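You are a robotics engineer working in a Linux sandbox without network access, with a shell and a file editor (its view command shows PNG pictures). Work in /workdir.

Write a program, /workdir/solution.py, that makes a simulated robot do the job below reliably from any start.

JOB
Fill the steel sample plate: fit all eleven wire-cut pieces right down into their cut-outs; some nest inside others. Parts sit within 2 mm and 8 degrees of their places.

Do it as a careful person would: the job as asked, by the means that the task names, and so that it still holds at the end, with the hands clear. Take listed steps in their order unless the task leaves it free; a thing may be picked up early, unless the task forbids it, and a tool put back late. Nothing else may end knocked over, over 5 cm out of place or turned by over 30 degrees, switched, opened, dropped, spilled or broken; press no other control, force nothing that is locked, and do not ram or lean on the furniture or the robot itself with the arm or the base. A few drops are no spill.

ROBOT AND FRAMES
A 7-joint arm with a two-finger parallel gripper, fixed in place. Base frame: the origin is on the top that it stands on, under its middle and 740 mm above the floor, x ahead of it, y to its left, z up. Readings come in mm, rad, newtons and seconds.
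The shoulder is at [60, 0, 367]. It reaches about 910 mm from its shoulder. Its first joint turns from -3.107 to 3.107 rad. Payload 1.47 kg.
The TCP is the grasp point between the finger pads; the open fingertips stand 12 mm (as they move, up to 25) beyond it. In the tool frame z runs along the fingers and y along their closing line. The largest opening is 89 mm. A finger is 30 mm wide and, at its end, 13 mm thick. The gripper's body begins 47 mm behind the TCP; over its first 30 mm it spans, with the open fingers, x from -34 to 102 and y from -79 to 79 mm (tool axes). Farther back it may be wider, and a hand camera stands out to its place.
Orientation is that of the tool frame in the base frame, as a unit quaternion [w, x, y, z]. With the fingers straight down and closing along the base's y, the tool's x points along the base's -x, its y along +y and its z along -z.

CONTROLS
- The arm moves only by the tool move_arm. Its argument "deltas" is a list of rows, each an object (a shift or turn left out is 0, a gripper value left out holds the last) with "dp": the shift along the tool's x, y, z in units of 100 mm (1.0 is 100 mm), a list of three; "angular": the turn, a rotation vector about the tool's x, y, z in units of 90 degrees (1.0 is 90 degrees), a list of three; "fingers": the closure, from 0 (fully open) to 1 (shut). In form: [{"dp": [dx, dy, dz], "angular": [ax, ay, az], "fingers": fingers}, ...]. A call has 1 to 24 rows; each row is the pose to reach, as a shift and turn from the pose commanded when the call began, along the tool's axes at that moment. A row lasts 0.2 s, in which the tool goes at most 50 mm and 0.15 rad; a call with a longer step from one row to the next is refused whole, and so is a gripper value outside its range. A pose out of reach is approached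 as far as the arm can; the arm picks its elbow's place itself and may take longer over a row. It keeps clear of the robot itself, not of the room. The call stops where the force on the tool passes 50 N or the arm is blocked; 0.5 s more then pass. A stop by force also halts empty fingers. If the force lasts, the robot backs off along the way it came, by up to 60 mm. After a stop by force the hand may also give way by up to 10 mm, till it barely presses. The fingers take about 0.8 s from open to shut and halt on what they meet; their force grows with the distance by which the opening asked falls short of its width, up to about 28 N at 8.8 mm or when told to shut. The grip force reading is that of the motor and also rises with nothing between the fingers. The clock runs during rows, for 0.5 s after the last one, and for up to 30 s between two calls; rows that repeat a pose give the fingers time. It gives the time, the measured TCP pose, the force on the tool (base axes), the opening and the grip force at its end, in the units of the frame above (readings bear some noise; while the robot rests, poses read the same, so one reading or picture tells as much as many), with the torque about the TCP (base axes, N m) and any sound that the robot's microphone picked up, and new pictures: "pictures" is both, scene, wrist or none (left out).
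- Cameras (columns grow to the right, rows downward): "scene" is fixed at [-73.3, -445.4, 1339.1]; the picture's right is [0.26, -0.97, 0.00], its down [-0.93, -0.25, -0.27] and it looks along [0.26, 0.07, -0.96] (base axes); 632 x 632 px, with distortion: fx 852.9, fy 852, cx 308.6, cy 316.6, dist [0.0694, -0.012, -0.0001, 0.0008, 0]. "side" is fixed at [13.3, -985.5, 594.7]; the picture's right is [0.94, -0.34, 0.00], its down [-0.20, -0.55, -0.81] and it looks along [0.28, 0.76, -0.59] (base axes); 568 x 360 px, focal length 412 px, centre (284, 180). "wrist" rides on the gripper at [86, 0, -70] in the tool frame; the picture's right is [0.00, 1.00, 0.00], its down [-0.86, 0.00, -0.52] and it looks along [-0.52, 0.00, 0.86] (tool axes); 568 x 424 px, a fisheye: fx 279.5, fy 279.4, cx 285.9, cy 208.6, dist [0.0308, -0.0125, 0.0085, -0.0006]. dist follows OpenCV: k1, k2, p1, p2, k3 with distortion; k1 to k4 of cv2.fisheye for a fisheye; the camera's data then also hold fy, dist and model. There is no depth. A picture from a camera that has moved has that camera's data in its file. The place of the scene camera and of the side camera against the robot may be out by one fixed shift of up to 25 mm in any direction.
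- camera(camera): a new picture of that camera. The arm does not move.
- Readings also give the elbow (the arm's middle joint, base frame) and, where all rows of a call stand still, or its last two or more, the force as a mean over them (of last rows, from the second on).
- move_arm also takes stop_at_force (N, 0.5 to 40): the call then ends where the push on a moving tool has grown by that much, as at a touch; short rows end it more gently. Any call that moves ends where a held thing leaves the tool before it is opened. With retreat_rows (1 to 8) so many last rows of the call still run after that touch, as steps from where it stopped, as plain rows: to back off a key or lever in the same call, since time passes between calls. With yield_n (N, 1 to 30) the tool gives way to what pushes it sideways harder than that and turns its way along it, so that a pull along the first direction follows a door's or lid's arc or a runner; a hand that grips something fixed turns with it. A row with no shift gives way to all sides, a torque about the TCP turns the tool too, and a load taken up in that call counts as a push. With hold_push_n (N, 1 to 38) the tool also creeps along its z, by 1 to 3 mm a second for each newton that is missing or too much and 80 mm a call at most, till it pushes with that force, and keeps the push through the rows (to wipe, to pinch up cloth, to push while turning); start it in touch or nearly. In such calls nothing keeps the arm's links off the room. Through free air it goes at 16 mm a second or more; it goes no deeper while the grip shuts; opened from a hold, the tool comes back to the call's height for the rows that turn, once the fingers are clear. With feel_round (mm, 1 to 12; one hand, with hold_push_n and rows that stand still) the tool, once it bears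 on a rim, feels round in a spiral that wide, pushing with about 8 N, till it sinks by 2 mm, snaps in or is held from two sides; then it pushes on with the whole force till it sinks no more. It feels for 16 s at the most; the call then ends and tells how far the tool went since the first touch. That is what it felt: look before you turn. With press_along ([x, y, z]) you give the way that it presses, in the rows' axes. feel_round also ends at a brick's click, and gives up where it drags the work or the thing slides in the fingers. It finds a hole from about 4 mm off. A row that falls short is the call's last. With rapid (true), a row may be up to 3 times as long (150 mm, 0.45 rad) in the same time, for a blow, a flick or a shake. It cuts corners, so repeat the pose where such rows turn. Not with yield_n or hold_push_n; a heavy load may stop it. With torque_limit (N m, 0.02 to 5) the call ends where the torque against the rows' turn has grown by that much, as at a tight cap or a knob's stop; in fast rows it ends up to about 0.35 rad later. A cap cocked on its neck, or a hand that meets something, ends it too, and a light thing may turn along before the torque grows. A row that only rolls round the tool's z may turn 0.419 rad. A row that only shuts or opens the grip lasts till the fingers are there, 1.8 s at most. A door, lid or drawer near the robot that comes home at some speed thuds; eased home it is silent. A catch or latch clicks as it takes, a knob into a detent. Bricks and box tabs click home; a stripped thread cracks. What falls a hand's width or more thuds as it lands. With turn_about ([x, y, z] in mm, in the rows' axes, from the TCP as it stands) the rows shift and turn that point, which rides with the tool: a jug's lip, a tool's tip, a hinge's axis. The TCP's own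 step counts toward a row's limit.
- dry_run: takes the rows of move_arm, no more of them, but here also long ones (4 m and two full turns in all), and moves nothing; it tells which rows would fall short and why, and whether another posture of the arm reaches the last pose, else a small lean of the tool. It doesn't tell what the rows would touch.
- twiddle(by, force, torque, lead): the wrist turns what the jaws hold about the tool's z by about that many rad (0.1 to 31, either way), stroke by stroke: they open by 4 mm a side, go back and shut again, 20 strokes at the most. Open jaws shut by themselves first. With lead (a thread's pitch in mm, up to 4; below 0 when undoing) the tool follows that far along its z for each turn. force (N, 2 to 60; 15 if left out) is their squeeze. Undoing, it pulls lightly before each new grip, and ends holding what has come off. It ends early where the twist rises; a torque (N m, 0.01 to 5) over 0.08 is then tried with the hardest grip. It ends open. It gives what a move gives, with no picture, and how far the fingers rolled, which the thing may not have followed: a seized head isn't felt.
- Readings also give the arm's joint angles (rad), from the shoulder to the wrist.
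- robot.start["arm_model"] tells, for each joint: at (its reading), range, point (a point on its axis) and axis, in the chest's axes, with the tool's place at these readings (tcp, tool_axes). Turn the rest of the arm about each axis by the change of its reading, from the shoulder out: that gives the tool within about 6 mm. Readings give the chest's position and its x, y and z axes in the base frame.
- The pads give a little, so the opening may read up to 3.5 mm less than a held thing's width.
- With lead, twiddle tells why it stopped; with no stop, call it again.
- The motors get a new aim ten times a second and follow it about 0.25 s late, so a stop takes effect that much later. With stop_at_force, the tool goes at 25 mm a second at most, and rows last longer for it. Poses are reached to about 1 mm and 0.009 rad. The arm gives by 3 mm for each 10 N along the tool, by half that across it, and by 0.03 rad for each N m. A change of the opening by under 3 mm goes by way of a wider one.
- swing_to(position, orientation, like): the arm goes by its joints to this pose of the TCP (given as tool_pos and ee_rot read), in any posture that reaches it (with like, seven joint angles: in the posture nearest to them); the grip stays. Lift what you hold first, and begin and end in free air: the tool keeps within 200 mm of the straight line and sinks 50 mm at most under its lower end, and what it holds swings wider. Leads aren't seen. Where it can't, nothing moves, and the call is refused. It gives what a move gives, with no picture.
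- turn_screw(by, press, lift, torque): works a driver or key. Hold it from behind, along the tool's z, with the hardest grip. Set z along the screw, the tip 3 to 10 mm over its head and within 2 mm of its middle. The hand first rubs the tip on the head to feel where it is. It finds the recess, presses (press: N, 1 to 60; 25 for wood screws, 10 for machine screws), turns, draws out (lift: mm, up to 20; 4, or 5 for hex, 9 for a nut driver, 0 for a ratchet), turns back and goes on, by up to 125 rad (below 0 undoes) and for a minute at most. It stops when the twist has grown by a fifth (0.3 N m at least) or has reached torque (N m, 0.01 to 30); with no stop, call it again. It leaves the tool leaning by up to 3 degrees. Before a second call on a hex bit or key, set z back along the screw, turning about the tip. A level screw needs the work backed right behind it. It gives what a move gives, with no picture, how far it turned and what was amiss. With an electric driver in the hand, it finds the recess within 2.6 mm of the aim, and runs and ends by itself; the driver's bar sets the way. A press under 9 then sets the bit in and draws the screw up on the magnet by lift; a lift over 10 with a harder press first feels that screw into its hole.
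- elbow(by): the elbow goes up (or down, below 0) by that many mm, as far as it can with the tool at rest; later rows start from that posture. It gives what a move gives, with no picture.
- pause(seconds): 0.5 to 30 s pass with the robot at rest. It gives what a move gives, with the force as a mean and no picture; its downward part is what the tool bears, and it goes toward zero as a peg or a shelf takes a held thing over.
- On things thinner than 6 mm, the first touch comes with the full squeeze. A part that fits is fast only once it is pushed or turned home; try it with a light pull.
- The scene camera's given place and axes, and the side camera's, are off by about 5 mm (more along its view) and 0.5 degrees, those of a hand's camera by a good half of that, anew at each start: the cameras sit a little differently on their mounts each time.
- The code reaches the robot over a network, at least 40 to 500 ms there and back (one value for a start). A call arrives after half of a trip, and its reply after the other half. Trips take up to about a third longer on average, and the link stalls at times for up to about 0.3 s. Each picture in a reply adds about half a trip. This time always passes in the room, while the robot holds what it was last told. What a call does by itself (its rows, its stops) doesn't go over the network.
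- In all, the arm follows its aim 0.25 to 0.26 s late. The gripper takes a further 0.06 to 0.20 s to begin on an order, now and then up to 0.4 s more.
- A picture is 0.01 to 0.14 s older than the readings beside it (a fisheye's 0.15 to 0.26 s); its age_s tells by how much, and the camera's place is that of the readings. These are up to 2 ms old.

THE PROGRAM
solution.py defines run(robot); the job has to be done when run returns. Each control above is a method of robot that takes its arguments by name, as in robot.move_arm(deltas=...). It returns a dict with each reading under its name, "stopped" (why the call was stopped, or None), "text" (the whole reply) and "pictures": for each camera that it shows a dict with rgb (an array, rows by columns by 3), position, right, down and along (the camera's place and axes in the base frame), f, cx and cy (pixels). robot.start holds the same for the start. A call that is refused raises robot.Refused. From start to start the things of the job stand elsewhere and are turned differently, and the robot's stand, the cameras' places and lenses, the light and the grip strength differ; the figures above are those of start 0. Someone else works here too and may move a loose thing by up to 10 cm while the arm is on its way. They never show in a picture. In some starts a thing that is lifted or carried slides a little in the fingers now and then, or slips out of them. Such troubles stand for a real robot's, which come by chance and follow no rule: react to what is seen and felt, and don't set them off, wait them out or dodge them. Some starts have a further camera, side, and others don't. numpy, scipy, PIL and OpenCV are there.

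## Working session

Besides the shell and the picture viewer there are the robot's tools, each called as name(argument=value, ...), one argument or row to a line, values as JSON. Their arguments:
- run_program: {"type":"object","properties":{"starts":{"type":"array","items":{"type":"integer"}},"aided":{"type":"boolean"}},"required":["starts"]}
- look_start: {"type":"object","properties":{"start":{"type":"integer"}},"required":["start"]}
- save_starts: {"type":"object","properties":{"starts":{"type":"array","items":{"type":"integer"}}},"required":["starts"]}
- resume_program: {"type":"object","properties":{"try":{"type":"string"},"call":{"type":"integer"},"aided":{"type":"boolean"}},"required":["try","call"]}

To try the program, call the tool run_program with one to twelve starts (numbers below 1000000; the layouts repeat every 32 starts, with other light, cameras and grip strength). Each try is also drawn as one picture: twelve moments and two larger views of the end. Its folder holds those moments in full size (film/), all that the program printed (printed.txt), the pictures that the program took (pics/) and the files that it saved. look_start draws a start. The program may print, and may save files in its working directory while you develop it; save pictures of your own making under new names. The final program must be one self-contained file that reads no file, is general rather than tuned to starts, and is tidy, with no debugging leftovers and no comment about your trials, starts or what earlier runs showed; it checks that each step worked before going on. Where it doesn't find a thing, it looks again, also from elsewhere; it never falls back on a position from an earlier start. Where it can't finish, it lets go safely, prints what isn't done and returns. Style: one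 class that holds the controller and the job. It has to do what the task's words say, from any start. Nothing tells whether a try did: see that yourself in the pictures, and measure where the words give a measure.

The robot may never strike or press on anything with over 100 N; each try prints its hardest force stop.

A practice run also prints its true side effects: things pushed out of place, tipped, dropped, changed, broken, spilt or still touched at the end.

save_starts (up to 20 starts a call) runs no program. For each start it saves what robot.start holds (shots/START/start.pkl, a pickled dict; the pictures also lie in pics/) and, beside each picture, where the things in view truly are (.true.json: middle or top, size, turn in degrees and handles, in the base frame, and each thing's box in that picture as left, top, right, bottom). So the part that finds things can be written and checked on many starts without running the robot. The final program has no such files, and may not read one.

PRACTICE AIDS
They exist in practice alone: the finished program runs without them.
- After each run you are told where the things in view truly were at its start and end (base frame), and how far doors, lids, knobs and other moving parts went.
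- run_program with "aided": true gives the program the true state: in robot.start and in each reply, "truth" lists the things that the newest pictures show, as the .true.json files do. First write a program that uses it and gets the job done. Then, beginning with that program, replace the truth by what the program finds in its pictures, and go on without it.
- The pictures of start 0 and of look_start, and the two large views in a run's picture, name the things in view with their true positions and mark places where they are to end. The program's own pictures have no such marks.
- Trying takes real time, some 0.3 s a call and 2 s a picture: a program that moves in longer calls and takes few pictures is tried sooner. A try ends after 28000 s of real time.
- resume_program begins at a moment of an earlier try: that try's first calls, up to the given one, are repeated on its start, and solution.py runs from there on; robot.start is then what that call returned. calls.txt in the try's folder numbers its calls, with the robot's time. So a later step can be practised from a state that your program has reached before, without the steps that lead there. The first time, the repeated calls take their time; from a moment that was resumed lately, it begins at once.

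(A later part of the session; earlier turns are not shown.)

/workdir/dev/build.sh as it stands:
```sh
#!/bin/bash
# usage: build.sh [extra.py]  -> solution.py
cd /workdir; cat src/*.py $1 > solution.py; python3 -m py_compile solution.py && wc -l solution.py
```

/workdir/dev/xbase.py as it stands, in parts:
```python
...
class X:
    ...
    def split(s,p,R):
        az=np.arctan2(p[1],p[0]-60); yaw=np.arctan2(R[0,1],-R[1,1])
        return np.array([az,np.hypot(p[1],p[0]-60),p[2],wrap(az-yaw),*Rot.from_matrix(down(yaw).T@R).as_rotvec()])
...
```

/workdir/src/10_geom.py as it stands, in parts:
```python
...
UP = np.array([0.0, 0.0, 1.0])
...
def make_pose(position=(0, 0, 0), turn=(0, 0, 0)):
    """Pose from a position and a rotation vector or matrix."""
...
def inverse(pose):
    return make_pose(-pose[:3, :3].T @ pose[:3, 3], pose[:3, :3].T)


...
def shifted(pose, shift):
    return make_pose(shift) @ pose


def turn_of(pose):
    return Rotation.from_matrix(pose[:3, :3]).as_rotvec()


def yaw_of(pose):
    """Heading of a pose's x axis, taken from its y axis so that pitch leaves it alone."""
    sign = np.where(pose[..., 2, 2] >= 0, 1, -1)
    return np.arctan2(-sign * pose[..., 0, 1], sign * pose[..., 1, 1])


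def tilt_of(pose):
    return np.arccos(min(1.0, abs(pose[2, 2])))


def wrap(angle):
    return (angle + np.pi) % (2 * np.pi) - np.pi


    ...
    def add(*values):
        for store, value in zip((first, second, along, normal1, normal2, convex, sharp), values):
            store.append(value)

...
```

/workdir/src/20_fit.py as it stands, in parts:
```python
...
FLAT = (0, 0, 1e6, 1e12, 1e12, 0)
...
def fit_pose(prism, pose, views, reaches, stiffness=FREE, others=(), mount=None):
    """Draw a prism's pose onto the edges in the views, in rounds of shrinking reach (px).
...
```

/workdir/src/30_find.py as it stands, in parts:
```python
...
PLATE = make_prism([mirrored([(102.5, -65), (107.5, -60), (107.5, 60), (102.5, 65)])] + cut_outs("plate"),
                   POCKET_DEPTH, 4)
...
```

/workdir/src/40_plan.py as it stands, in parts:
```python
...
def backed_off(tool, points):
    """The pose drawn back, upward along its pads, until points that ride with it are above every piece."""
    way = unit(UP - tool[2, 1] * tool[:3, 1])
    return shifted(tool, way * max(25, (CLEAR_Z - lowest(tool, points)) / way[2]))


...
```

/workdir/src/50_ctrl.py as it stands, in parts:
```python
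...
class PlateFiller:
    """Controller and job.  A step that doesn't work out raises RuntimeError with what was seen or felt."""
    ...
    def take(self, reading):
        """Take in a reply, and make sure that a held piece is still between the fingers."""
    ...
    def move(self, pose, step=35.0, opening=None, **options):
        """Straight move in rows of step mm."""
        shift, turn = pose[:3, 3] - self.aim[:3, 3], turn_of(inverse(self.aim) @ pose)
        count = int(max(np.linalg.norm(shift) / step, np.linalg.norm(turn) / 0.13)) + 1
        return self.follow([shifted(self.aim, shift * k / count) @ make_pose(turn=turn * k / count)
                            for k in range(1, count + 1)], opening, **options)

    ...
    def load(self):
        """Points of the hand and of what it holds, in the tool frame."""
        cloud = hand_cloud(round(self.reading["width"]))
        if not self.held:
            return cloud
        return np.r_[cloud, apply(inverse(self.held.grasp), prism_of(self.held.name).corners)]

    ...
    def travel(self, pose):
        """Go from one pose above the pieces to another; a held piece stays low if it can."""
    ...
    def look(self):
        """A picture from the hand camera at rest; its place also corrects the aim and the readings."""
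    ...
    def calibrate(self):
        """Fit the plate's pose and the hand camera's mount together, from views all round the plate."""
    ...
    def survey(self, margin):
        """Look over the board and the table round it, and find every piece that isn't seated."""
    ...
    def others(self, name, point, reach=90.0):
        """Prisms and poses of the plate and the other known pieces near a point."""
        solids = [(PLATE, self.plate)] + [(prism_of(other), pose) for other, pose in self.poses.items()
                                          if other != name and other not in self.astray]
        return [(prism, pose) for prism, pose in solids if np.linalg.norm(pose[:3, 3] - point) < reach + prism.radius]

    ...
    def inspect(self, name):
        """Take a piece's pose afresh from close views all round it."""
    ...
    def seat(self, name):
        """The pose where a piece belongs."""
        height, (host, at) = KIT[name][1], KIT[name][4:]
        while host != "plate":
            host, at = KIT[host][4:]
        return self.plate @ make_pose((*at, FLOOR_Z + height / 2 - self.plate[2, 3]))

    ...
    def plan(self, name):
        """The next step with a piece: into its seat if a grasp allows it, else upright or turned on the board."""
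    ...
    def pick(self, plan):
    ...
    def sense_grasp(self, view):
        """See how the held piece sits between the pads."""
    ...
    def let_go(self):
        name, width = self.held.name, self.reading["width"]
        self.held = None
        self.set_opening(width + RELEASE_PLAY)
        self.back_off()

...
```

run_program(
  starts=[0,1,4,11],
  aided=true,
)

```text
start 0: the program ran to its end; ended at 1576 s after 1016 calls; force stops 0; side effects: none; picture: runs/010_start0/film.png
truly, at the start (base frame, mm): gear middle [359.0, -37.0, 21.0], turned 16.0 degrees; lobed cam middle [154.0, -583.0, 21.0], turned -58.0 degrees; square block middle [284.0, -168.0, 21.0], turned -16.0 degrees; star middle [445.0, -129.0, 16.0], turned 26.0 degrees; tee piece middle [190.0, -280.0, 21.0], turned 40.0 degrees; fir tree root middle [252.0, -659.0, 11.0], turned 9.0 degrees; flatted disc middle [314.0, -518.0, 21.0], turned 99.0 degrees; octagon sleeve middle [178.0, -521.0, 26.0], turned -85.0 degrees; hexagon middle [213.0, -127.0, 26.0], turned 112.0 degrees; cross middle [373.0, -111.0, 26.0], turned 157.0 degrees; round pin middle [338.0, -182.0, 31.0], turned -50.0 degrees; sample plate middle [335.0, -330.0, 19.0], turned 90.0 degrees; sample kit board middle [280.0, -330.0, 5.0], turned 90.0 degrees
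truly, at the end (base frame, mm): gear middle [308.0, -398.0, 29.0], turned -45.0 degrees; lobed cam middle [312.0, -327.0, 29.0], turned -30.0 degrees; square block middle [309.0, -261.0, 29.0], turned 0.0 degrees; star middle [369.0, -404.0, 29.0], turned 18.0 degrees; tee piece middle [370.0, -355.0, 29.0], turned 90.0 degrees; fir tree root middle [190.0, -429.0, 21.0], turned -117.0 degrees; flatted disc middle [370.0, -255.0, 29.0], turned 91.0 degrees; octagon sleeve middle [308.0, -398.0, 34.0], turned -90.0 degrees; hexagon middle [311.0, -330.0, 34.0], turned 90.0 degrees; cross middle [372.0, -110.0, 26.0], turned 152.0 degrees; round pin middle [338.0, -182.0, 31.0], turned -50.0 degrees; sample plate middle [334.0, -330.0, 19.0], turned 90.0 degrees; sample kit board middle [280.0, -330.0, 5.0], turned 90.0 degrees; blue parts case middle [360.0, 160.0, 9.0], turned 172.0 degrees; red parts case middle [220.0, 155.0, 9.0], turned -173.0 degrees; brown mailer left inner wall middle [319.0, 276.0, 2.0], turned to 0.0 degrees (shut 90.0, open 0.0)
truly, parts that move: brown mailer left inner wall turns from 90 (shut) to 0 (open) degrees: 0 at the start, 0 to 0 on the way, 0 at the end; brown mailer left wall top turns from 90 (shut) to 0 (open) degrees: 0 at the start, 0 to 0 on the way, 0 at the end; brown mailer left front ear turns from 90 (shut) to 0 (open) degrees: -0 at the start, -0 to -0 on the way, -0 at the end; brown mailer left lid wing turns from 90 (shut) to 0 (open) degrees: 0 at the start, 0 to 0 on the way, 0 at the end; brown mailer tuck flap turns from 90 (shut) to 0 (open) degrees: -0 at the start, -0 to -0 on the way, -0 at the end; brown mailer left back ear turns from 90 (shut) to 0 (open) degrees: 0 at the start, 0 to 0 on the way,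 0 at the end; brown mailer lid turns from 90 (shut) to 0 (open) degrees: -0 at the start, -0 to -0 on the way, -0 at the end
[86] gear: the hand didn't come up (None)
[121] gear: it doesn't show right down in its cut-out
[156] gear: it doesn't show right down in its cut-out
[191] gear: it doesn't show right down in its cut-out
[226] gear: it doesn't show right down in its cut-out
[279] lobed cam: it doesn't show right down in its cut-out
[370] star: it doesn't show right down in its cut-out
[404] star: it doesn't show right down in its cut-out
[436] star: it doesn't show right down in its cut-out
[578] fir tree root: it wasn't found
[875] flatted disc: it doesn't sit in the fingers as it was gripped
[905] flatted disc: it slipped out of the fingers
[1015] cross: it slipped out of the fingers
[1016] n.py", line 1270, in run
    PlateFiller(robot).fill()
    ~~~~~~~~~~~~~~~~~~~~~~~^^
  File "solution.py", line 1258, in fill
    self.work_on(name)
    ~~~~~~~~~~~~^^^^^^
  File "solution.py", line 1250, in work_on
    self.recover(name)
    ~~~~~~~~~~~~^^^^^^
  File "solution.py", line 1227, in recover
    self.back_off()
    ~~~~~~~~~~~~~^^
  File "solution.py", line 846, in back_off
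    raise RuntimeError(f"the hand didn't come up ({self.reading['stopped']})")
RuntimeError: the hand didn't come up (stopped in row 1: the held thing left the tool; the commanded pose is now the measured one)

start 1: the program ran to its end; ended at 680 s after 415 calls; force stops 0; side effects: none; picture: runs/010_start1/film.png
truly, at the start (base frame, mm): gear middle [252.0, 598.0, 11.0], turned 102.0 degrees; lobed cam middle [274.0, -35.0, 20.0], turned 52.0 degrees; square block middle [218.0, 244.0, 21.0], turned -110.0 degrees; star middle [443.0, 411.0, 16.0], turned -144.0 degrees; tee piece middle [190.0, 320.0, 21.0], turned 40.0 degrees; fir tree root middle [173.0, 58.0, 21.0], turned -171.0 degrees; flatted disc middle [381.0, 113.0, 21.0], turned -122.0 degrees; octagon sleeve middle [307.0, 85.0, 26.0], turned -95.0 degrees; hexagon middle [329.0, 532.0, 26.0], turned 161.0 degrees; cross middle [419.0, 470.0, 26.0], turned 128.0 degrees; round pin middle [256.0, 522.0, 31.0], turned 85.0 degrees; sample plate middle [335.0, 270.0, 19.0], turned 90.0 degrees; sample kit board middle [280.0, 270.0, 5.0], turned 90.0 degrees
truly, at the end (base frame, mm): gear middle [309.0, 202.0, 29.0], turned 45.0 degrees; lobed cam middle [308.0, 270.0, 29.0], turned 90.0 degrees; square block middle [309.0, 338.0, 29.0], turned -90.0 degrees; star middle [371.0, 194.0, 29.0], turned 162.0 degrees; tee piece middle [371.0, 245.0, 29.0], turned 90.0 degrees; fir tree root middle [371.0, 295.0, 29.0], turned 90.0 degrees; flatted disc middle [370.0, 345.0, 29.0], turned 90.0 degrees; octagon sleeve middle [309.0, 202.0, 34.0], turned -47.0 degrees; hexagon middle [312.0, 270.0, 34.0], turned 150.0 degrees; cross middle [310.0, 338.0, 34.0],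 turned 90.0 degrees; round pin middle [309.0, 202.0, 39.0], turned 39.0 degrees; sample plate middle [335.0, 270.0, 19.0], turned 90.0 degrees; sample kit board middle [280.0, 270.0, 5.0], turned 90.0 degrees
truly, parts that move: brown mailer left inner wall turns from 90 (shut) to 0 (open) degrees: 0 at the start, 0 to 0 on the way, 0 at the end; brown mailer left lid wing turns from 90 (shut) to 0 (open) degrees: 0 at the start, 0 to 0 on the way, 0 at the end
[116] lobed cam: the hand didn't come up (None)
[279] flatted disc: it doesn't sit in the fingers as it was gripped

start 4: the program ran to its end; ended at 752 s after 467 calls; force stops 0; side effects: none; picture: runs/010_start4/film.png
truly, at the start (base frame, mm): gear middle [316.0, 400.0, 11.0], turned -23.0 degrees; lobed cam middle [109.0, -199.0, 16.0], turned 152.0 degrees; square block middle [362.0, -266.0, 11.0], turned 58.0 degrees; star middle [441.0, 195.0, 16.0], turned -131.0 degrees; tee piece middle [208.0, 124.0, 21.0], turned 112.0 degrees; fir tree root middle [218.0, -121.0, 21.0], turned -20.0 degrees; flatted disc middle [359.0, -196.0, 21.0], turned 63.0 degrees; octagon sleeve middle [457.0, -95.0, 14.0], turned 121.0 degrees; hexagon middle [211.0, 232.0, 26.0], turned -50.0 degrees; cross middle [300.0, 280.0, 26.0], turned 36.0 degrees; round pin middle [214.0, 369.0, 31.0], turned -56.0 degrees; sample plate middle [335.0, 70.0, 19.0], turned 90.0 degrees; sample kit board middle [280.0, 70.0, 5.0], turned 90.0 degrees
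truly, at the end (base frame, mm): gear middle [309.0, 2.0, 29.0], turned -90.0 degrees; lobed cam middle [313.0, 66.0, 29.0], turned -150.0 degrees; square block middle [309.0, 138.0, 29.0], turned 90.0 degrees; star middle [371.0, -7.0, 29.0], turned 162.0 degrees; tee piece middle [371.0, 45.0, 29.0], turned 90.0 degrees; fir tree root middle [371.0, 95.0, 29.0], turned 90.0 degrees; flatted disc middle [370.0, 145.0, 29.0], turned 90.0 degrees; octagon sleeve middle [309.0, 2.0, 34.0], turned 90.0 degrees; hexagon middle [311.0, 69.0, 34.0], turned -90.0 degrees; cross middle [310.0, 137.0, 34.0], turned 0.0 degrees; round pin middle [309.0, 2.0, 39.0], turned -128.0 degrees; sample plate middle [335.0, 70.0, 19.0], turned 90.0 degrees; sample kit board middle [280.0, 70.0, 5.0], turned 90.0 degrees
truly, parts that move: brown mailer left inner wall turns from 90 (shut) to 0 (open) degrees: 0 at the start, 0 to 0 on the way, 0 at the end; brown mailer left wall top turns from 90 (shut) to 0 (open) degrees: 0 at the start, 0 to 0 on the way, 0 at the end
[292] flatted disc: it slipped out of the fingers

start 11: the program ran to its end; ended at 1227 s after 799 calls; force stops 0; side effects: none; picture: runs/010_start11/film.png
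truly, at the start (base frame, mm): gear middle [45.0, 402.0, 21.0], turned 85.0 degrees; lobed cam middle [654.0, 364.0, 15.0], turned -25.0 degrees; square block middle [558.0, 412.0, 21.0], turned -172.0 degrees; star middle [489.0, 377.0, 21.0], turned -6.0 degrees; tee piece middle [302.0, 236.0, 21.0], turned -95.0 degrees; fir tree root middle [477.0, 244.0, 21.0], turned 32.0 degrees; flatted disc middle [552.0, 144.0, 21.0], turned 73.0 degrees; octagon sleeve middle [137.0, 256.0, 26.0], turned 17.0 degrees; hexagon middle [186.0, 302.0, 26.0], turned 131.0 degrees; cross middle [34.0, 242.0, 26.0], turned 24.0 degrees; round pin middle [253.0, 447.0, 7.0], turned 57.0 degrees; sample kit board middle [330.0, 280.0, 5.0], turned -180.0 degrees
truly, at the end (base frame, mm): gear middle [398.0, 308.0, 29.0], turned 45.0 degrees; lobed cam middle [333.0, 312.0, 29.0], turned -60.0 degrees; square block middle [262.0, 309.0, 29.0], turned 180.0 degrees; star middle [406.0, 371.0, 29.0], turned -37.0 degrees; tee piece middle [355.0, 370.0, 29.0], turned 180.0 degrees; fir tree root middle [490.0, 210.0, 21.0], turned -18.0 degrees; flatted disc middle [255.0, 370.0, 29.0], turned 180.0 degrees; octagon sleeve middle [281.0, 207.0, 24.0], turned 169.0 degrees; hexagon middle [186.0, 302.0, 26.0], turned 131.0 degrees; cross middle [34.0, 242.0, 26.0], turned 24.0 degrees; round pin middle [253.0, 447.0, 7.0], turned 57.0 degrees; sample kit board middle [330.0, 280.0, 5.0], turned 180.0 degrees; sample plate middle [330.0, 334.0, 19.0], turned 180.0 degrees
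truly, parts that move: brown mailer left inner wall turns from 90 (shut) to 0 (open) degrees: 0 at the start, 0 to 0 on the way, 0 at the end
[86] gear: the hand didn't come up (None)
[138] gear: it doesn't show right down in its cut-out
[258] square block: the hand didn't come up (None)
[344] fir tree root: it slipped out of the fingers
[384] fir tree root: it slipped out of the fingers
[573] flatted disc: it doesn't sit in the fingers as it was gripped
[606] flatted disc: it doesn't sit in the fingers as it was gripped
[656] octagon sleeve: it slipped out of the fingers
[798] octagon sleeve: it slipped out of the fingers
[799] n.py", line 1270, in run
    PlateFiller(robot).fill()
    ~~~~~~~~~~~~~~~~~~~~~~~^^
  File "solution.py", line 1258, in fill
    self.work_on(name)
    ~~~~~~~~~~~~^^^^^^
  File "solution.py", line 1250, in work_on
    self.recover(name)
    ~~~~~~~~~~~~^^^^^^
  File "solution.py", line 1227, in recover
    self.back_off()
    ~~~~~~~~~~~~~^^
  File "solution.py", line 846, in back_off
    raise RuntimeError(f"the hand didn't come up ({self.reading['stopped']})")
RuntimeError: the hand didn't come up (stopped in row 2: the held thing left the tool; the commanded pose is now the measured one)
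```

```bash
cd /workdir; cut -c1-230 runs/010_start0/trace.txt | head -90
```

```text
26 38 plate [ 335.26 -330.11   22.  ] yaw 90 tilt 0.0 [ 2.27 -0.27 -0.36] [0.   2.7  1.12]
67 89   note hexagon [ 213.71 -126.61   26.  ] yaw 52 tilt 0.0 truth [213.0, -127.0, 26.0] yaw 112.0 tilt 0
67 89   note lobed cam [ 151.94 -585.76   21.  ] yaw 62 tilt 0.0 truth [154.0, -583.0, 21.0] yaw -58.0 tilt 0
67 89   note flatted disc [ 317.69 -517.28   21.  ] yaw 99 tilt 0.0 truth [314.0, -518.0, 21.0] yaw 99.0 tilt 0
67 89   note square block [ 284.69 -168.14   21.  ] yaw 74 tilt 0.0 truth [284.0, -168.0, 21.0] yaw -16.0 tilt 0
67 89   note tee piece [ 191.45 -281.02   21.  ] yaw 40 tilt 0.0 truth [190.0, -280.0, 21.0] yaw 40.0 tilt 0
67 89   note octagon sleeve [ 178.87 -521.68   26.  ] yaw 2 tilt 0.0 truth [178.0, -521.0, 26.0] yaw -85.0 tilt 0
67 89   note round pin [ 338.66 -182.02   31.  ] yaw 65 tilt 0.0 truth [338.0, -182.0, 31.0] yaw -50.0 tilt 0
67 89   note gear [359.67 -36.6   21.  ] yaw 16 tilt 0.0 truth [359.0, -37.0, 21.0] yaw 16.0 tilt 0
67 89   note star [ 445.88 -129.9    14.78] yaw 96 tilt 22.7 truth [445.0, -129.0, 16.0] yaw 26.0 tilt 23
67 89   note cross [ 373.66 -110.77   25.72] yaw 63 tilt 0.6 truth [373.0, -111.0, 26.0] yaw 157.0 tilt 0
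67 89 recognise 11 astray {'fir tree root'}
67 89 PLAN gear seat w50.7 play 8 pick tilt 0 roll -0.0 -> tilt 0 roll 0.2 goal [ 310.56 -398.22   29.  ] yaw -45 tilt 0.0
75 119     move_arm {'stop_at_force': 6} 10 z 45.1 F [-0.2, -0.9, -0.5] w 58.8 None
77 123   picked w 50.9 F 28.1 [359.88 -36.83  21.  ] yaw 16 tilt 0.0
79 129     move_arm {'stop_at_force': 6} 8 z 70.8 F [-0.3, 0.1, -2.4] w 50.9 None
81 130   sensed [-0.15  0.06 -0.  ] [-0. -0. -0.] q0.74 q0.79 | [ 311.39 -398.51   46.83] yaw -45 tilt 0.1 truth [310.0, -398.0, 47.0] yaw -45.0 tilt 0 j [-0.68  0.52 -0.3   2.22  0.35  0.44 -0.09]
81 130   plate shift [-0.28  0.08] q0.75
83 134     move_arm {'stop_at_force': 8} 11 z 62.7 F [0.3, -0.1, -1.3] w 50.9 stopped in row 6: the force on the tool changed by as much as was asked; the commanded pose now lies on the row's line, as far along as the tool got
84 152     move_arm {'hold_push_n': 12, 'feel_round': 3} 3 z 51.9 F [-1.2, -10.9, -1.7] w 50.9 None
84 152   let go [ 308.64 -397.17   27.71] yaw -45 tilt 1.2 F [-1.2, -10.9, -1.7]
86 155 !! gear: the hand didn't come up (None)
87 156 seek gear
100 170   note gear [ 308.95 -397.2    29.  ] yaw -0 tilt 0.0 truth [308.0, -397.0, 29.0] yaw -45.0 tilt 0
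100 170 recognise ['gear'] astray {'fir tree root'}
100 170 PLAN gear seat w50.7 play 8 pick tilt 0 roll 0.2 -> tilt 0 roll 0.2 goal [ 310.56 -398.22   29.  ] yaw 0 tilt 0.0
108 183     move_arm {'stop_at_force': 6} 8 z 53.2 F [0.0, -0.7, -0.8] w 59.1 None
110 186   picked w 50.9 F 27.4 [ 308.78 -397.29   29.  ] yaw -0 tilt 0.0
112 190     move_arm {'stop_at_force': 6} 8 z 71.7 F [-0.1, 0.1, -1.9] w 50.9 None
114 191   sensed [-0.05  0.07 -0.  ] [ 0. -0. -0.] q0.70 q0.76 | [ 310.28 -398.06   46.73] yaw 0 tilt 0.1 truth [310.0, -398.0, 47.0] yaw -45.0 tilt 0 j [-0.97  0.49 -0.04  2.23  0.04  0.42  0.13]
114 191   plate shift [-1.33  0.61] q0.64
116 195     move_arm {'stop_at_force': 8} 11 z 63.0 F [-0.3, -0.3, -0.8] w 50.9 stopped in row 6: the force on the tool changed by as much as was asked; the commanded pose now lies on the row's line, as far along as the tool got
117 198     move_arm {'hold_push_n': 12, 'feel_round': 3} 3 z 53.2 F [-0.2, -0.9, -1.5] w 50.9 stopped in row 3: it sank and bears again, or is held from two sides; the commanded pose is now the measured one
117 198   let go [ 308.4  -397.18   28.57] yaw -0 tilt 0.5 F [-0.2, -0.9, -1.5]
121 201   seated gear False q0.54 [-0.57 -0.18  1.75] truth [308.0, -397.0, 29.0] yaw -45.0 tilt 0
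121 201 !! gear: it doesn't show right down in its cut-out
122 203 seek gear
135 217   note gear [ 308.79 -397.34   29.  ] yaw -0 tilt 0.0 truth [308.0, -397.0, 29.0] yaw -45.0 tilt 0
135 217 recognise ['gear'] astray {'fir tree root'}
135 217 PLAN gear seat w50.7 play 8 pick tilt 0 roll 0.2 -> tilt 0 roll 0.2 goal [ 310.56 -398.22   29.  ] yaw 0 tilt 0.0
143 230     move_arm {'stop_at_force': 6} 8 z 52.8 F [-0.7, 0.0, -0.2] w 59.3 None
145 233   picked w 50.8 F 27.4 [ 308.57 -397.66   29.  ] yaw -0 tilt 0.0
147 237     move_arm {'stop_at_force': 6} 8 z 71.4 F [-0.4, 1.2, -2.0] w 50.8 None
149 238   sensed [ 0.3  0.1 -0. ] [-0. -0.  0.] q0.75 q0.77 | [ 309.67 -398.67   46.8 ] yaw 0 tilt 0.2 truth [309.0, -398.0, 47.0] yaw -45.0 tilt 0 j [-0.99  0.5  -0.02  2.23  0.04  0.41  0.13]
149 238   plate shift [-1.22  0.5 ] q0.62
151 242     move_arm {'stop_at_force': 8} 11 z 62.9 F [-0.2, -0.1, -1.1] w 50.8 stopped in row 5: the force on the tool changed by as much as was asked; the commanded pose now lies on the row's line, as far along as the tool got
152 244     move_arm {'hold_push_n': 12, 'feel_round': 3} 3 z 53.0 F [-0.2, 0.0, -1.4] w 50.8 stopped in row 3: it sank and bears again, or is held from two sides; the commanded pose is now the measured one
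152 244   let go [ 308.5  -397.74   29.05] yaw -0 tilt 0.3 F [-0.2, 0.0, -1.4]
156 249   seated gear False q0.43 [-0.53 -0.17  1.54] truth [308.0, -397.0, 29.0] yaw -45.0 tilt 0
156 249 !! gear: it doesn't show right down in its cut-out
157 250 seek gear
170 264   note gear [ 308.47 -397.5    29.  ] yaw -0 tilt 0.0 truth [308.0, -397.0, 29.0] yaw -45.0 tilt 0
170 264 recognise ['gear'] astray {'fir tree root'}
170 264 PLAN gear seat w50.7 play 8 pick tilt 0 roll 0.2 -> tilt 0 roll 0.2 goal [ 310.56 -398.22   29.  ] yaw 0 tilt 0.0
178 277     move_arm {'stop_at_force': 6} 8 z 53.5 F [0.4, 0.0, -0.4] w 59.2 None
180 280   picked w 50.7 F 27.7 [ 308.59 -397.42   29.  ] yaw -0 tilt 0.0
182 284     move_arm {'stop_at_force': 6} 8 z 71.5 F [-0.2, -0.3, -1.2] w 50.7 None
184 285   sensed [ 0.04  0.07 -0.  ] [ 0. -0. -0.] q0.76 q0.78 | [ 310.97 -398.71   46.81] yaw 0 tilt 0.0 truth [310.0, -399.0, 47.0] yaw -45.0 tilt 0 j [-0.98  0.5  -0.03  2.23  0.04  0.42  0.14]
184 285   plate shift [-1.24  0.6 ] q0.64
186 289     move_arm {'stop_at_force': 8} 11 z 62.9 F [0.7, -0.5, -1.6] w 50.7 stopped in row 6: the force on the tool changed by as much as was asked; the commanded pose now lies on the row's line, as far along as the tool got
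187 292     move_arm {'hold_push_n': 12, 'feel_round': 3} 3 z 53.4 F [0.3, -0.3, -1.9] w 50.7 stopped in row 3: it sank and bears again, or is held from two sides; the commanded pose is now the measured one
187 292   let go [ 308.52 -397.49   28.6 ] yaw -0 tilt 0.3 F [0.3, -0.3, -1.9]
191 296   seated gear False q0.42 [-0.54 -0.17  1.5 ] truth [308.0, -397.0, 29.0] yaw -46.0 tilt 0
191 296 !! gear: it doesn't show right down in its cut-out
192 297 seek gear
205 312   note gear [ 308.59 -397.47   29.  ] yaw -0 tilt 0.0 truth [308.0, -397.0, 29.0] yaw -46.0 tilt 0
205 312 recognise ['gear'] astray {'fir tree root'}
205 312 PLAN gear seat w50.7 play 8 pick tilt 0 roll 0.2 -> tilt 0 roll 0.2 goal [ 310.56 -398.22   29.  ] yaw 0 tilt 0.0
213 324     move_arm {'stop_at_force': 6} 8 z 53.6 F [0.3, 0.0, -0.3] w 59.4 None
215 327   picked w 50.6 F 27.4 [ 308.55 -397.47   29.  ] yaw -0 tilt 0.0
217 330     move_arm {'stop_at_force': 6} 8 z 71.4 F [0.0, -0.1, -1.9] w 50.6 None
219 332   sensed [-0.24  0.06 -0.  ] [ 0. -0. -0.] q0.73 q0.78 | [ 310.15 -398.86   46.66] yaw 0 tilt 0.1 truth [309.0, -399.0, 47.0] yaw -45.0 tilt 0 j [-0.96  0.5  -0.04  2.23  0.05  0.41  0.13]
219 332   plate shift [-1.32  0.68] q0.64
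221 335     move_arm {'stop_at_force': 8} 11 z 63.3 F [0.6, -0.8, -1.4] w 50.6 stopped in row 6: the force on the tool changed by as much as was asked; the commanded pose now lies on the row's line, as far along as the tool got
222 340     move_arm {'hold_push_n': 12, 'feel_round': 3} 3 z 53.0 F [0.2, -0.4, -1.5] w 50.6 stopped in row 3: it sank and bears again, or is held from two sides; the commanded pose is now the measured one
222 340   let go [ 308.31 -396.99   28.42] yaw -0 tilt 0.3 F [0.2, -0.4, -1.5]
226 344   seated gear False q0.50 [-0.61 -0.19  1.92] truth [308.0, -397.0, 29.0] yaw -46.0 tilt 0
226 344 !! gear: it doesn't show right down in its cut-out
227 346 seek gear
240 360   note gear [ 308.8  -397.31   29.  ] yaw -0 tilt 0.0 truth [308.0, -397.0, 29.0] yaw -46.0 tilt 0
240 360 recognise ['gear'] astray {'fir tree root'}
240 360 PLAN gear seat w50.7 play 8 pick tilt 0 roll 0.2 -> tilt 0 roll 0.2 goal [ 310.56 -398.22   29.  ] yaw 0 tilt 0.0
248 373     move_arm {'stop_at_force': 6} 8 z 54.0 F [0.2, 0.6, -0.8] w 59.1 None
250 376   picked w 50.7 F 27.8 [ 308.86 -397.21   29.  ] yaw -0 tilt 0.0
252 380     move_arm {'stop_at_force': 6} 8 z 72.4 F [0.0, 0.4, -2.1] w 50.7 None
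254 381   sensed [ 0.    0.07 -0.  ] [ 0. -0. -0.] q0.72 q0.77 | [ 310.26 -398.     47.38] yaw 0 tilt 0.3 truth [309.0, -398.0, 48.0] yaw -45.0 tilt 0 j [-0.99  0.49 -0.02  2.23  0.04  0.42  0.13]
254 381   plate shift [-1.3   0.72] q0.65
256 385     move_arm {'stop_at_force': 8} 11 z 63.4 F [-0.1, 0.2, -2.2] w 50.7 stopped in row 6: the force on the tool changed by as much as was asked; the commanded pose now lies on the row's line, as far along as the tool got
257 388     move_arm {'hold_push_n': 12, 'feel_round': 3} 3 z 53.5 F [-0.5, -0.9, -1.0] w 50.7 stopped in row 3: it sank and bears again, or is held from two sides; the commanded pose is now the measured one
257 388   let go [ 308.56 -397.     28.34] yaw -0 tilt 0.2 F [-0.5, -0.9, -1.0]
```

```bash
cd /workdir; cat > dev/ins.py <<'E'
import sys,re,glob
for f in sys.argv[1:]:
    print(f); name=None; row=''
    for l in open(f+'/trace.txt'):
        if 'PLAN' in l: name=l.split('PLAN ')[1][:10]
        if 'sensed' in l:
            if row: print(row)
            m=re.search(r'sensed (\[.*?\]) (\[.*?\]) (q\S+ q\S+)',l); row='  %s %-10s %s %s %s'%(l.split()[0],name,re.sub(' +',' ',m[1]),'' if '0. -0' in m[2] or '0.  0' in m[2] else m[2],m[3])
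        if 'plate shift' in l: row+=' pl'+re.sub(' +',' ',l.split('shift')[1].strip())
        if row and ("'stop_at_force': 8" in l or 'feel_round' in l):
            m=re.search(r'z (\S+) F (\[.*?\]) w \S+ (.*)',l); row+=' | %s z%s %s%s'%('feel' if 'feel_r' in l else 'down',m[1],m[2] if max(abs(x) for x in eval(m[2]))>4 else '','' if m[3]=='None' else '*')
        if row and 'seated' in l: row+=' => '+re.sub(' +',' ',re.search(r'(True|False).*?\]',l)[0]); print(row); row=''
        if row and '!!' in l: print(row,l.split('!!')[1].strip()); row=''
E
python3 dev/ins.py runs/010_start1 runs/010_start4 runs/010_start11 | cut -c1-220
```

```text
runs/010_start1
  79 gear seat  [ 0.14 0.06 -0. ]  q0.77 q0.81 pl[0.17 0.14] q0.70 | down z57.7 * | feel z56.6 * => True q0.71 [ 0.1 -0.17 0.07]
  111 lobed cam  [ 1.75 0.14 -1.47] [ 0.    0.74 -0.  ] q0.63 q0.81 pl[-0.11 -0.2 ] q0.73 | down z54.1 * | feel z52.8 [5.8, 5.2, -1.1] lobed cam: the hand didn't come up (None)
  144 lobed cam  [ 1.62 0.17 -1.48] [0.   0.98 0.  ] q0.63 q0.82 pl[-0.03 -0.11] q0.74 | down z53.9 * | feel z53.0 * => True q0.86 [-0.04 0.09 0.65]
  163 square blo [0.03 0.08 6.06] [ 0.   -0.15  0.  ] q0.30 q0.76 pl[ 0.02 -0.17] q0.67 | down z59.6 * => True q0.83 [-0.12 -0.03 0.14]
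  196 star seat  [-0.24 -0.06 -0. ]  q0.61 q0.69 pl[0.53 0.05] q0.61 | down z65.1 * | feel z54.2 * => True q0.75 [-0.01 0.03 0.57]
  215 tee piece  [0.46 0.28 0. ]  q0.81 q0.82 pl[0.35 0.31] q0.67 | down z56.0 [-2.4, -0.3, 5.1] => True q0.87 [-0.04 -0. -0.93]
  259 fir tree r [-0.13 0.23 -0. ]  q0.58 q0.65 pl[ 0.13 -0.13] q0.68 | down z55.8 * => True q0.63 [-0.11 -0.01 -0.29]
  308 flatted di [0.51 0.3 2.47] [ 0.    0.64 -0.  ] q0.34 q0.51 pl[-0.01 -0.11] q0.74 | down z68.2 * | feel z57.9 * => True q0.63 [-0.01 -0.01 -0.55]
  329 octagon sl [ 0.14 0.02 -0. ]  q0.80 q0.84 pl[ 0.26 -0.17] q0.66 | down z67.2 * => True q0.77 [ 0.05 -0.03 -0.29]
  349 hexagon se [ 0.37 -0. -0. ] [0. 0. 0.] q0.78 q0.78 pl[ 0.21 -0.11] q0.81 | down z66.8 * => True q0.60 [ 0.03 -0.01 0.37]
  369 cross seat [ 0.15 -0.05 -0. ]  q0.66 q0.69 pl[-0.17 0.39] q0.61 | down z66.4 * => True q0.74 [-0.03 0.04 0.06]
  387 round pin  [ 0.26 -0.34 -0. ] [0. 0. 0.] q0.68 q0.70 pl[ 0.38 -0.3 ] q0.69 | down z106.9 * | feel z75.6 * => True q0.58 [-0.01 0.01 -0.12]
runs/010_start4
  81 gear seat  [-0.24 -0.2 -0. ]  q0.73 q0.79 pl[-0.34 -0.18] q0.69 | down z63.5 * | feel z54.0 * => True q0.69 [-0.04 0.17 0.44]
  135 lobed cam  [ 0.02 -0.14 -0. ]  q0.75 q0.87 pl[-0.06 -0.14] q0.75 | down z54.0 * => True q0.82 [ 0.03 -0.04 0.82]
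  155 square blo [ 0.14 -0.21 -0. ]  q0.74 q0.79 pl[ 0.06 -0.41] q0.63 | down z53.9 * => True q0.82 [-0.01 -0.02 0.11]
  188 star seat  [ 0.07 -0.33 -0. ]  q0.62 q0.71 pl[ 0.84 -0.07] q0.63 | down z64.7 * | feel z55.1 * => True q0.72 [-0.01 -0.08 0.39]
  235 tee piece  [ 0.14 -0.29 0. ]  q0.78 q0.80 pl[-0.17 -0.08] q0.66 | down z56.8 * => True q0.85 [ 0. -0.01 -0.54]
  277 fir tree r [ 0.37 -0.27 0. ]  q0.79 q0.80 pl[-0.09 -0.21] q0.75 | down z54.9 * => True q0.83 [-0.06 -0.01 -0.55]
  318 flatted di [-0.31 -0.28 -0. ]  q0.48 q0.48 pl[ 0.15 -0.15] q0.81 | down z65.1 * | feel z55.9 * => True q0.62 [-0.13 -0. 0.28]
  380 octagon sl [ 0.15 -0.2 -0. ] [0. 0. 0.] q0.87 q0.91 pl[ 0.31 -0.06] q0.66 | down z65.4 * => True q0.84 [0.01 0.06 0.01]
  400 hexagon se [ 3.07 -0.26 0. ]  q0.54 q0.68 pl[ 0.09 -0.27] q0.78 | down z91.4 * | feel z68.9 * => True q0.60 [ 0.02 -0.03 0.43]
  421 cross seat [ 0.31 -0.19 -0. ]  q0.76 q0.77 pl[ 0.23 -0.41] q0.60 | down z65.7 * => True q0.71 [ 0.04 -0.04 1.01]
  439 round pin  [0.81 0.05 0. ]  q0.65 q0.67 pl[ 0.15 -0.24] q0.68 | down z77.9  | down z77.8 * => True q0.54 [-0. 0.02 1.09]
runs/010_start11
  81 gear seat  [ 0.41 -0.29 -0. ]  q0.74 q0.75 pl[-0.14 0.16] q0.70 | down z62.8 * | feel z52.5 [-5.7, 7.2, 5.9] gear: the hand didn't come up (None)
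  131 gear seat  [ 0. -0.22 -0. ]  q0.73 q0.79 pl[-0.37 -1.11] q0.63 | down z62.7 * | feel z51.9 [-7.1, 2.0, 8.6] => False q0.44 [-0.22 -0.42 -0.52]
  168 gear seat  [ 0.19 -0.25 -0. ]  q0.72 q0.75 pl[-0.35 -0.96] q0.60 | down z63.4 * | feel z53.7 * => True q0.49 [ 0.22 -0.52 0.69]
  232 lobed cam  [ 1.3 -0.42 -1.6 ] [-0.    0.66  0.  ] q0.67 q0.82 pl[-0.14 -0.58] q0.67 | down z54.7 * | feel z53.2 * => True q0.80 [-0.04 0.01 1.27]
  253 square blo [ 0.28 -0.18 -0. ]  q0.75 q0.77 pl[-0.01 -0.6 ] q0.61 | down z63.5 * | feel z54.5 [0.5, 1.0, 9.6] square block: the hand didn't come up (None)
  286 square blo [-0.07 -0.21 0. ] [0. 0. 0.] q0.76 q0.77 pl[-0.11 -0.57] q0.61 | down z54.7 * => True q0.79 [-0.01 -0.23 0.23]
  306 star seat  [ 0.11 -0.28 -0. ]  q0.68 q0.73 pl[ 0.79 -0.94] q0.53 | down z66.1 * | feel z56.2 * => True q0.53 [ 0.12 -0.17 1.35]
  327 tee piece  [ 0.47 -0.57 -0. ]  q0.73 q0.75 pl[-0.18 -0.98] q0.70 | down z54.9 * => True q0.81 [ 0.02 -0.25 -0.49]
  639 flatted di [-0.13 -0.42 -0. ]  q0.47 q0.47 pl[-0.46 -0.42] q0.74 | down z57.1 * => True q0.62 [ 0.01 -0.11 -0.4 ]
```

```bash
cd /workdir; cat > dev/exp2.py <<'E'


np.set_printoptions(precision=2,suppress=True,linewidth=250)
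def run(robot):
    c=PlateFiller(robot); c.calibrate(); c.survey(80); out=open('exp.txt','w'); rng=np.random.default_rng(int(abs(c.plate[1,3])))
    def log(*a): print(*a,file=out,flush=True)
    def still(n,**k):
        c.take(robot.move_arm(deltas=[{}]*n,**k)); c.aim=c.tool()
    for name in ('gear','star','flatted disc','square block'):
      try:
        if name in c.astray: continue
        if tilt_of(c.poses[name])>0.02: c.inspect(name)
        p=c.plan(name)
        if not p or p.step!='seat': continue
        c.pick(p); local=inverse(c.plate)@p.goal; c.travel(backed_off(p.goal@c.held.grasp,c.load()))
        for k in range(13):
            c.move(shifted(c.plate@local@c.held.grasp,17*UP),step=4)
            v=c.look(); g0=inverse(c.held.grasp); c.sense_grasp(v); old=c.plate@local
            c.plate=fit_pose(PLATE,c.plate,[v],(4,3,2),FLAT,c.others(None,old[:3,3])[1:]).pose; seat=c.plate@local
            log('      plate',seat[:2,3]-old[:2,3],'%.2f'%np.degrees(wrap(yaw_of(seat)-yaw_of(old))),'grasp',inverse(c.held.grasp)[:3,3]-g0[:3,3])
            off=np.r_[rng.normal(0,.4,2),0]; tw=rng.normal(0,.3); m='ABCD'[k%4] if k<12 else 'D'
            tool=shifted(seat,off)@make_pose(turn=(0,0,np.radians(tw)))@c.held.grasp; ideal=seat@c.held.grasp
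            def st(): 
                X=c.tool()@inverse(c.held.grasp); return '%s r%s F%s T%s %s'%(X[:3,3]-seat[:3,3],np.degrees(turn_of(X@inverse(seat))),c.reading['wrist_force'],c.reading['wrist_torque'],str(c.reading['stopped'])[:50])
            c.move(shifted(tool,13*UP),step=3); t0=c.reading['t']
            c.move(shifted(tool,-3*UP),step=1.5,stop_at_force=15 if m=='A' else 6)
            log(name,m,'off',off[:2],'%.1f'%tw,'IN ' if c.tool()[2,3]<tool[2,3]+1.5 else 'rim',st())
            if c.tool()[2,3]>tool[2,3]+1.5 and m!='A':
                if m=='B': still(10,hold_push_n=10,yield_n=1)
                if m=='C': still(10,hold_push_n=10)
                if m=='D': still(3,hold_push_n=10,feel_round=2)
                log('   ->',m,'IN ' if c.tool()[2,3]<tool[2,3]+1.5 else 'rim','%.1fs'%(c.reading['t']-t0),st(),'|',c.reading['text'].split('\n')[-1][:150])
            if k<12: c.move(shifted(c.aim,UP*(tool[2,3]+13-c.aim[2,3])),step=4)
        c.let_go(); c.poses[name]=seat; c.seated.add(name)
      except RuntimeError as e:
        log(name,e); c.astray.add(name)
        try:
            c.move(shifted(c.tool(),UP*1)); 
        except RuntimeError: pass
        if c.held: c.let_go()
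        c.move(shifted(c.aim,UP*50))
E
dev/build.sh dev/exp2.py
```

```text
1311 solution.py
```

run_program(
  starts=[1,7,20,28],
  aided=true,
)

```text
start 1: the program ran to its end; ended at 632 s after 393 calls; force stops 0; side effects: none; picture: runs/011_start1/film.png
truly, at the start (base frame, mm): gear middle [252.0, 598.0, 11.0], turned 102.0 degrees; lobed cam middle [274.0, -35.0, 20.0], turned 52.0 degrees; square block middle [218.0, 244.0, 21.0], turned -110.0 degrees; star middle [443.0, 411.0, 16.0], turned -144.0 degrees; tee piece middle [190.0, 320.0, 21.0], turned 40.0 degrees; fir tree root middle [173.0, 58.0, 21.0], turned -171.0 degrees; flatted disc middle [381.0, 113.0, 21.0], turned -122.0 degrees; octagon sleeve middle [307.0, 85.0, 26.0], turned -95.0 degrees; hexagon middle [329.0, 532.0, 26.0], turned 161.0 degrees; cross middle [419.0, 470.0, 26.0], turned 128.0 degrees; round pin middle [256.0, 522.0, 31.0], turned 85.0 degrees; sample plate middle [335.0, 270.0, 19.0], turned 90.0 degrees; sample kit board middle [280.0, 270.0, 5.0], turned 90.0 degrees
truly, at the end (base frame, mm): gear middle [310.0, 202.0, 29.0], turned 90.0 degrees; lobed cam middle [274.0, -35.0, 20.0], turned 51.0 degrees; square block middle [309.0, 338.0, 29.0], turned -90.0 degrees; star middle [371.0, 194.0, 29.0], turned 162.0 degrees; tee piece middle [191.0, 320.0, 21.0], turned 40.0 degrees; fir tree root middle [173.0, 58.0, 21.0], turned -171.0 degrees; flatted disc middle [372.0, 347.0, 35.0], turned 95.0 degrees; octagon sleeve middle [307.0, 85.0, 26.0], turned -95.0 degrees; hexagon middle [329.0, 532.0, 26.0], turned 161.0 degrees; cross middle [419.0, 470.0, 26.0], turned 128.0 degrees; round pin middle [256.0, 522.0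, 31.0], turned 85.0 degrees; sample plate middle [336.0, 270.0, 19.0], turned 90.0 degrees; sample kit board middle [280.0, 270.0, 5.0], turned 90.0 degrees; blue parts case middle [360.0, 760.0, 9.0], turned 172.0 degrees; red parts case middle [220.0, 755.0, 9.0], turned -173.0 degrees
truly, parts that move: brown mailer left inner wall turns from 90 (shut) to 0 (open) degrees: 0 at the start, 0 to 0 on the way, 0 at the end; brown mailer left lid wing turns from 90 (shut) to 0 (open) degrees: 0 at the start, 0 to 0 on the way, 0 at the end

start 7: the program ran to its end; ended at 457 s after 300 calls; force stops 0; side effects: none; picture: runs/011_start7/film.png
truly, at the start (base frame, mm): gear middle [237.0, 599.0, 11.0], turned -62.0 degrees; lobed cam middle [403.0, 121.0, 21.0], turned -98.0 degrees; square block middle [409.0, 25.0, 21.0], turned 2.0 degrees; star middle [439.0, 472.0, 18.0], turned 114.0 degrees; tee piece middle [228.0, 423.0, 21.0], turned 7.0 degrees; fir tree root middle [279.0, -61.0, 11.0], turned 9.0 degrees; flatted disc middle [235.0, 182.0, 21.0], turned -155.0 degrees; octagon sleeve middle [164.0, 1.0, 26.0], turned -178.0 degrees; hexagon middle [315.0, 463.0, 26.0], turned 169.0 degrees; cross middle [323.0, 419.0, 26.0], turned 170.0 degrees; round pin middle [438.0, 333.0, 21.0], turned 120.0 degrees; sample kit board middle [280.0, 270.0, 5.0], turned 90.0 degrees; red parts case middle [220.0, 755.0, 9.0], turned -173.0 degrees; sample plate middle [335.0, 270.0, 19.0], turned 90.0 degrees; blue parts case middle [360.0, 760.0, 9.0], turned 172.0 degrees
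truly, at the end (base frame, mm): gear middle [235.0, 598.0, 11.0], turned -62.0 degrees; lobed cam middle [403.0, 121.0, 21.0], turned -98.0 degrees; square block middle [310.0, 338.0, 29.0], turned 91.0 degrees; star middle [370.0, 195.0, 29.0], turned 90.0 degrees; tee piece middle [228.0, 423.0, 21.0], turned 7.0 degrees; fir tree root middle [279.0, -61.0, 11.0], turned 9.0 degrees; flatted disc middle [371.0, 345.0, 29.0], turned 90.0 degrees; octagon sleeve middle [164.0, 1.0, 26.0], turned -178.0 degrees; hexagon middle [315.0, 463.0, 26.0], turned 169.0 degrees; cross middle [323.0, 419.0, 26.0], turned 170.0 degrees; round pin middle [438.0, 333.0, 21.0], turned 120.0 degrees; sample plate middle [336.0, 270.0, 19.0], turned 90.0 degrees; sample kit board middle [280.0, 270.0, 5.0], turned 90.0 degrees; blue parts case middle [360.0, 760.0, 9.0], turned 172.0 degrees; red parts case middle [220.0, 755.0, 9.0], turned -173.0 degrees
truly, parts that move: brown mailer left inner wall turns from 90 (shut) to 0 (open) degrees: 0 at the start, 0 to 0 on the way, 0 at the end; brown mailer left wall top turns from 90 (shut) to 0 (open) degrees: 0 at the start, 0 to 0 on the way, 0 at the end

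start 20: the program ran to its end; ended at 638 s after 391 calls; force stops 0; side effects: none; picture: runs/011_start20/film.png
truly, at the start (base frame, mm): gear middle [103.0, 443.0, 18.0], turned 98.0 degrees; lobed cam middle [515.0, 366.0, 21.0], turned -161.0 degrees; square block middle [670.0, 341.0, 11.0], turned 163.0 degrees; star middle [437.0, 454.0, 11.0], turned 107.0 degrees; tee piece middle [280.0, 190.0, 21.0], turned 130.0 degrees; fir tree root middle [656.0, 122.0, 11.0], turned 56.0 degrees; flatted disc middle [561.0, 111.0, 11.0], turned -156.0 degrees; octagon sleeve middle [658.0, 254.0, 16.0], turned -137.0 degrees; hexagon middle [7.0, 402.0, 11.0], turned 88.0 degrees; cross middle [358.0, 447.0, 20.0], turned 158.0 degrees; round pin middle [358.0, 215.0, 31.0], turned -98.0 degrees; sample plate middle [330.0, 335.0, 19.0], turned -180.0 degrees; blue parts case middle [-160.0, 360.0, 9.0], turned -98.0 degrees; sample kit board middle [330.0, 280.0, 5.0], turned -180.0 degrees
truly, at the end (base frame, mm): gear middle [398.0, 310.0, 29.0], turned 45.0 degrees; lobed cam middle [515.0, 366.0, 21.0], turned -161.0 degrees; square block middle [262.0, 310.0, 29.0], turned -180.0 degrees; star middle [404.0, 372.0, 29.0], turned 108.0 degrees; tee piece middle [280.0, 191.0, 21.0], turned 130.0 degrees; fir tree root middle [656.0, 122.0, 11.0], turned 56.0 degrees; flatted disc middle [253.0, 372.0, 35.0], turned -176.0 degrees; octagon sleeve middle [658.0, 254.0, 16.0], turned -137.0 degrees; hexagon middle [7.0, 402.0, 11.0], turned 88.0 degrees; cross middle [359.0, 448.0, 20.0], turned 156.0 degrees; round pin middle [358.0, 215.0, 31.0], turned -98.0 degrees; sample plate middle [330.0, 336.0, 19.0], turned -180.0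 degrees; sample kit board middle [330.0, 280.0, 5.0], turned -180.0 degrees; blue parts case middle [-160.0, 360.0, 9.0], turned -98.0 degrees; red parts case middle [-155.0, 220.0, 9.0], turned -83.0 degrees
truly, parts that move: brown mailer left inner wall turns from 90 (shut) to 0 (open) degrees: 0 at the start, 0 to 0 on the way, 0 at the end

start 28: the program ran to its end; ended at 481 s after 364 calls; force stops 0; side effects: none; picture: runs/011_start28/film.png
truly, at the start (base frame, mm): gear middle [213.0, 171.0, 21.0], turned -93.0 degrees; lobed cam middle [269.0, -365.0, 11.0], turned -27.0 degrees; square block middle [193.0, -202.0, 21.0], turned -125.0 degrees; star middle [449.0, 73.0, 11.0], turned -126.0 degrees; tee piece middle [252.0, 112.0, 21.0], turned 105.0 degrees; fir tree root middle [412.0, -235.0, 21.0], turned 82.0 degrees; flatted disc middle [454.0, -303.0, 11.0], turned 62.0 degrees; octagon sleeve middle [351.0, 176.0, 26.0], turned 140.0 degrees; hexagon middle [305.0, 259.0, 26.0], turned 84.0 degrees; cross middle [379.0, 300.0, 16.0], turned -133.0 degrees; round pin middle [327.0, 294.0, 21.0], turned 41.0 degrees; sample plate middle [335.0, -30.0, 19.0], turned 90.0 degrees; sample kit board middle [280.0, -30.0, 5.0], turned 90.0 degrees
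truly, at the end (base frame, mm): gear middle [310.0, -99.0, 29.0], turned -180.0 degrees; lobed cam middle [269.0, -365.0, 11.0], turned -27.0 degrees; square block middle [309.0, 38.0, 29.0], turned -90.0 degrees; star middle [372.0, -106.0, 29.0], turned -126.0 degrees; tee piece middle [252.0, 112.0, 21.0], turned 105.0 degrees; fir tree root middle [412.0, -235.0, 21.0], turned 82.0 degrees; flatted disc middle [454.0, -303.0, 11.0], turned 62.0 degrees; octagon sleeve middle [351.0, 176.0, 26.0], turned 140.0 degrees; hexagon middle [305.0, 259.0, 26.0], turned 84.0 degrees; cross middle [379.0, 300.0, 16.0], turned -133.0 degrees; round pin middle [327.0, 294.0, 21.0], turned 41.0 degrees; sample plate middle [335.0, -30.0, 19.0], turned 90.0 degrees; sample kit board middle [280.0, -30.0, 5.0], turned 90.0 degrees; blue parts case middle [360.0, 460.0, 9.0], turned 172.0 degrees; red parts case middle [220.0, 455.0, 9.0], turned -173.0 degrees; chuck plate middle [213.0, -16.0, -341.0], turned 90.0 degrees
truly, parts that move: brown mailer left inner wall turns from 90 (shut) to 0 (open) degrees: 0 at the start, 0 to 0 on the way, 0 at the end
```

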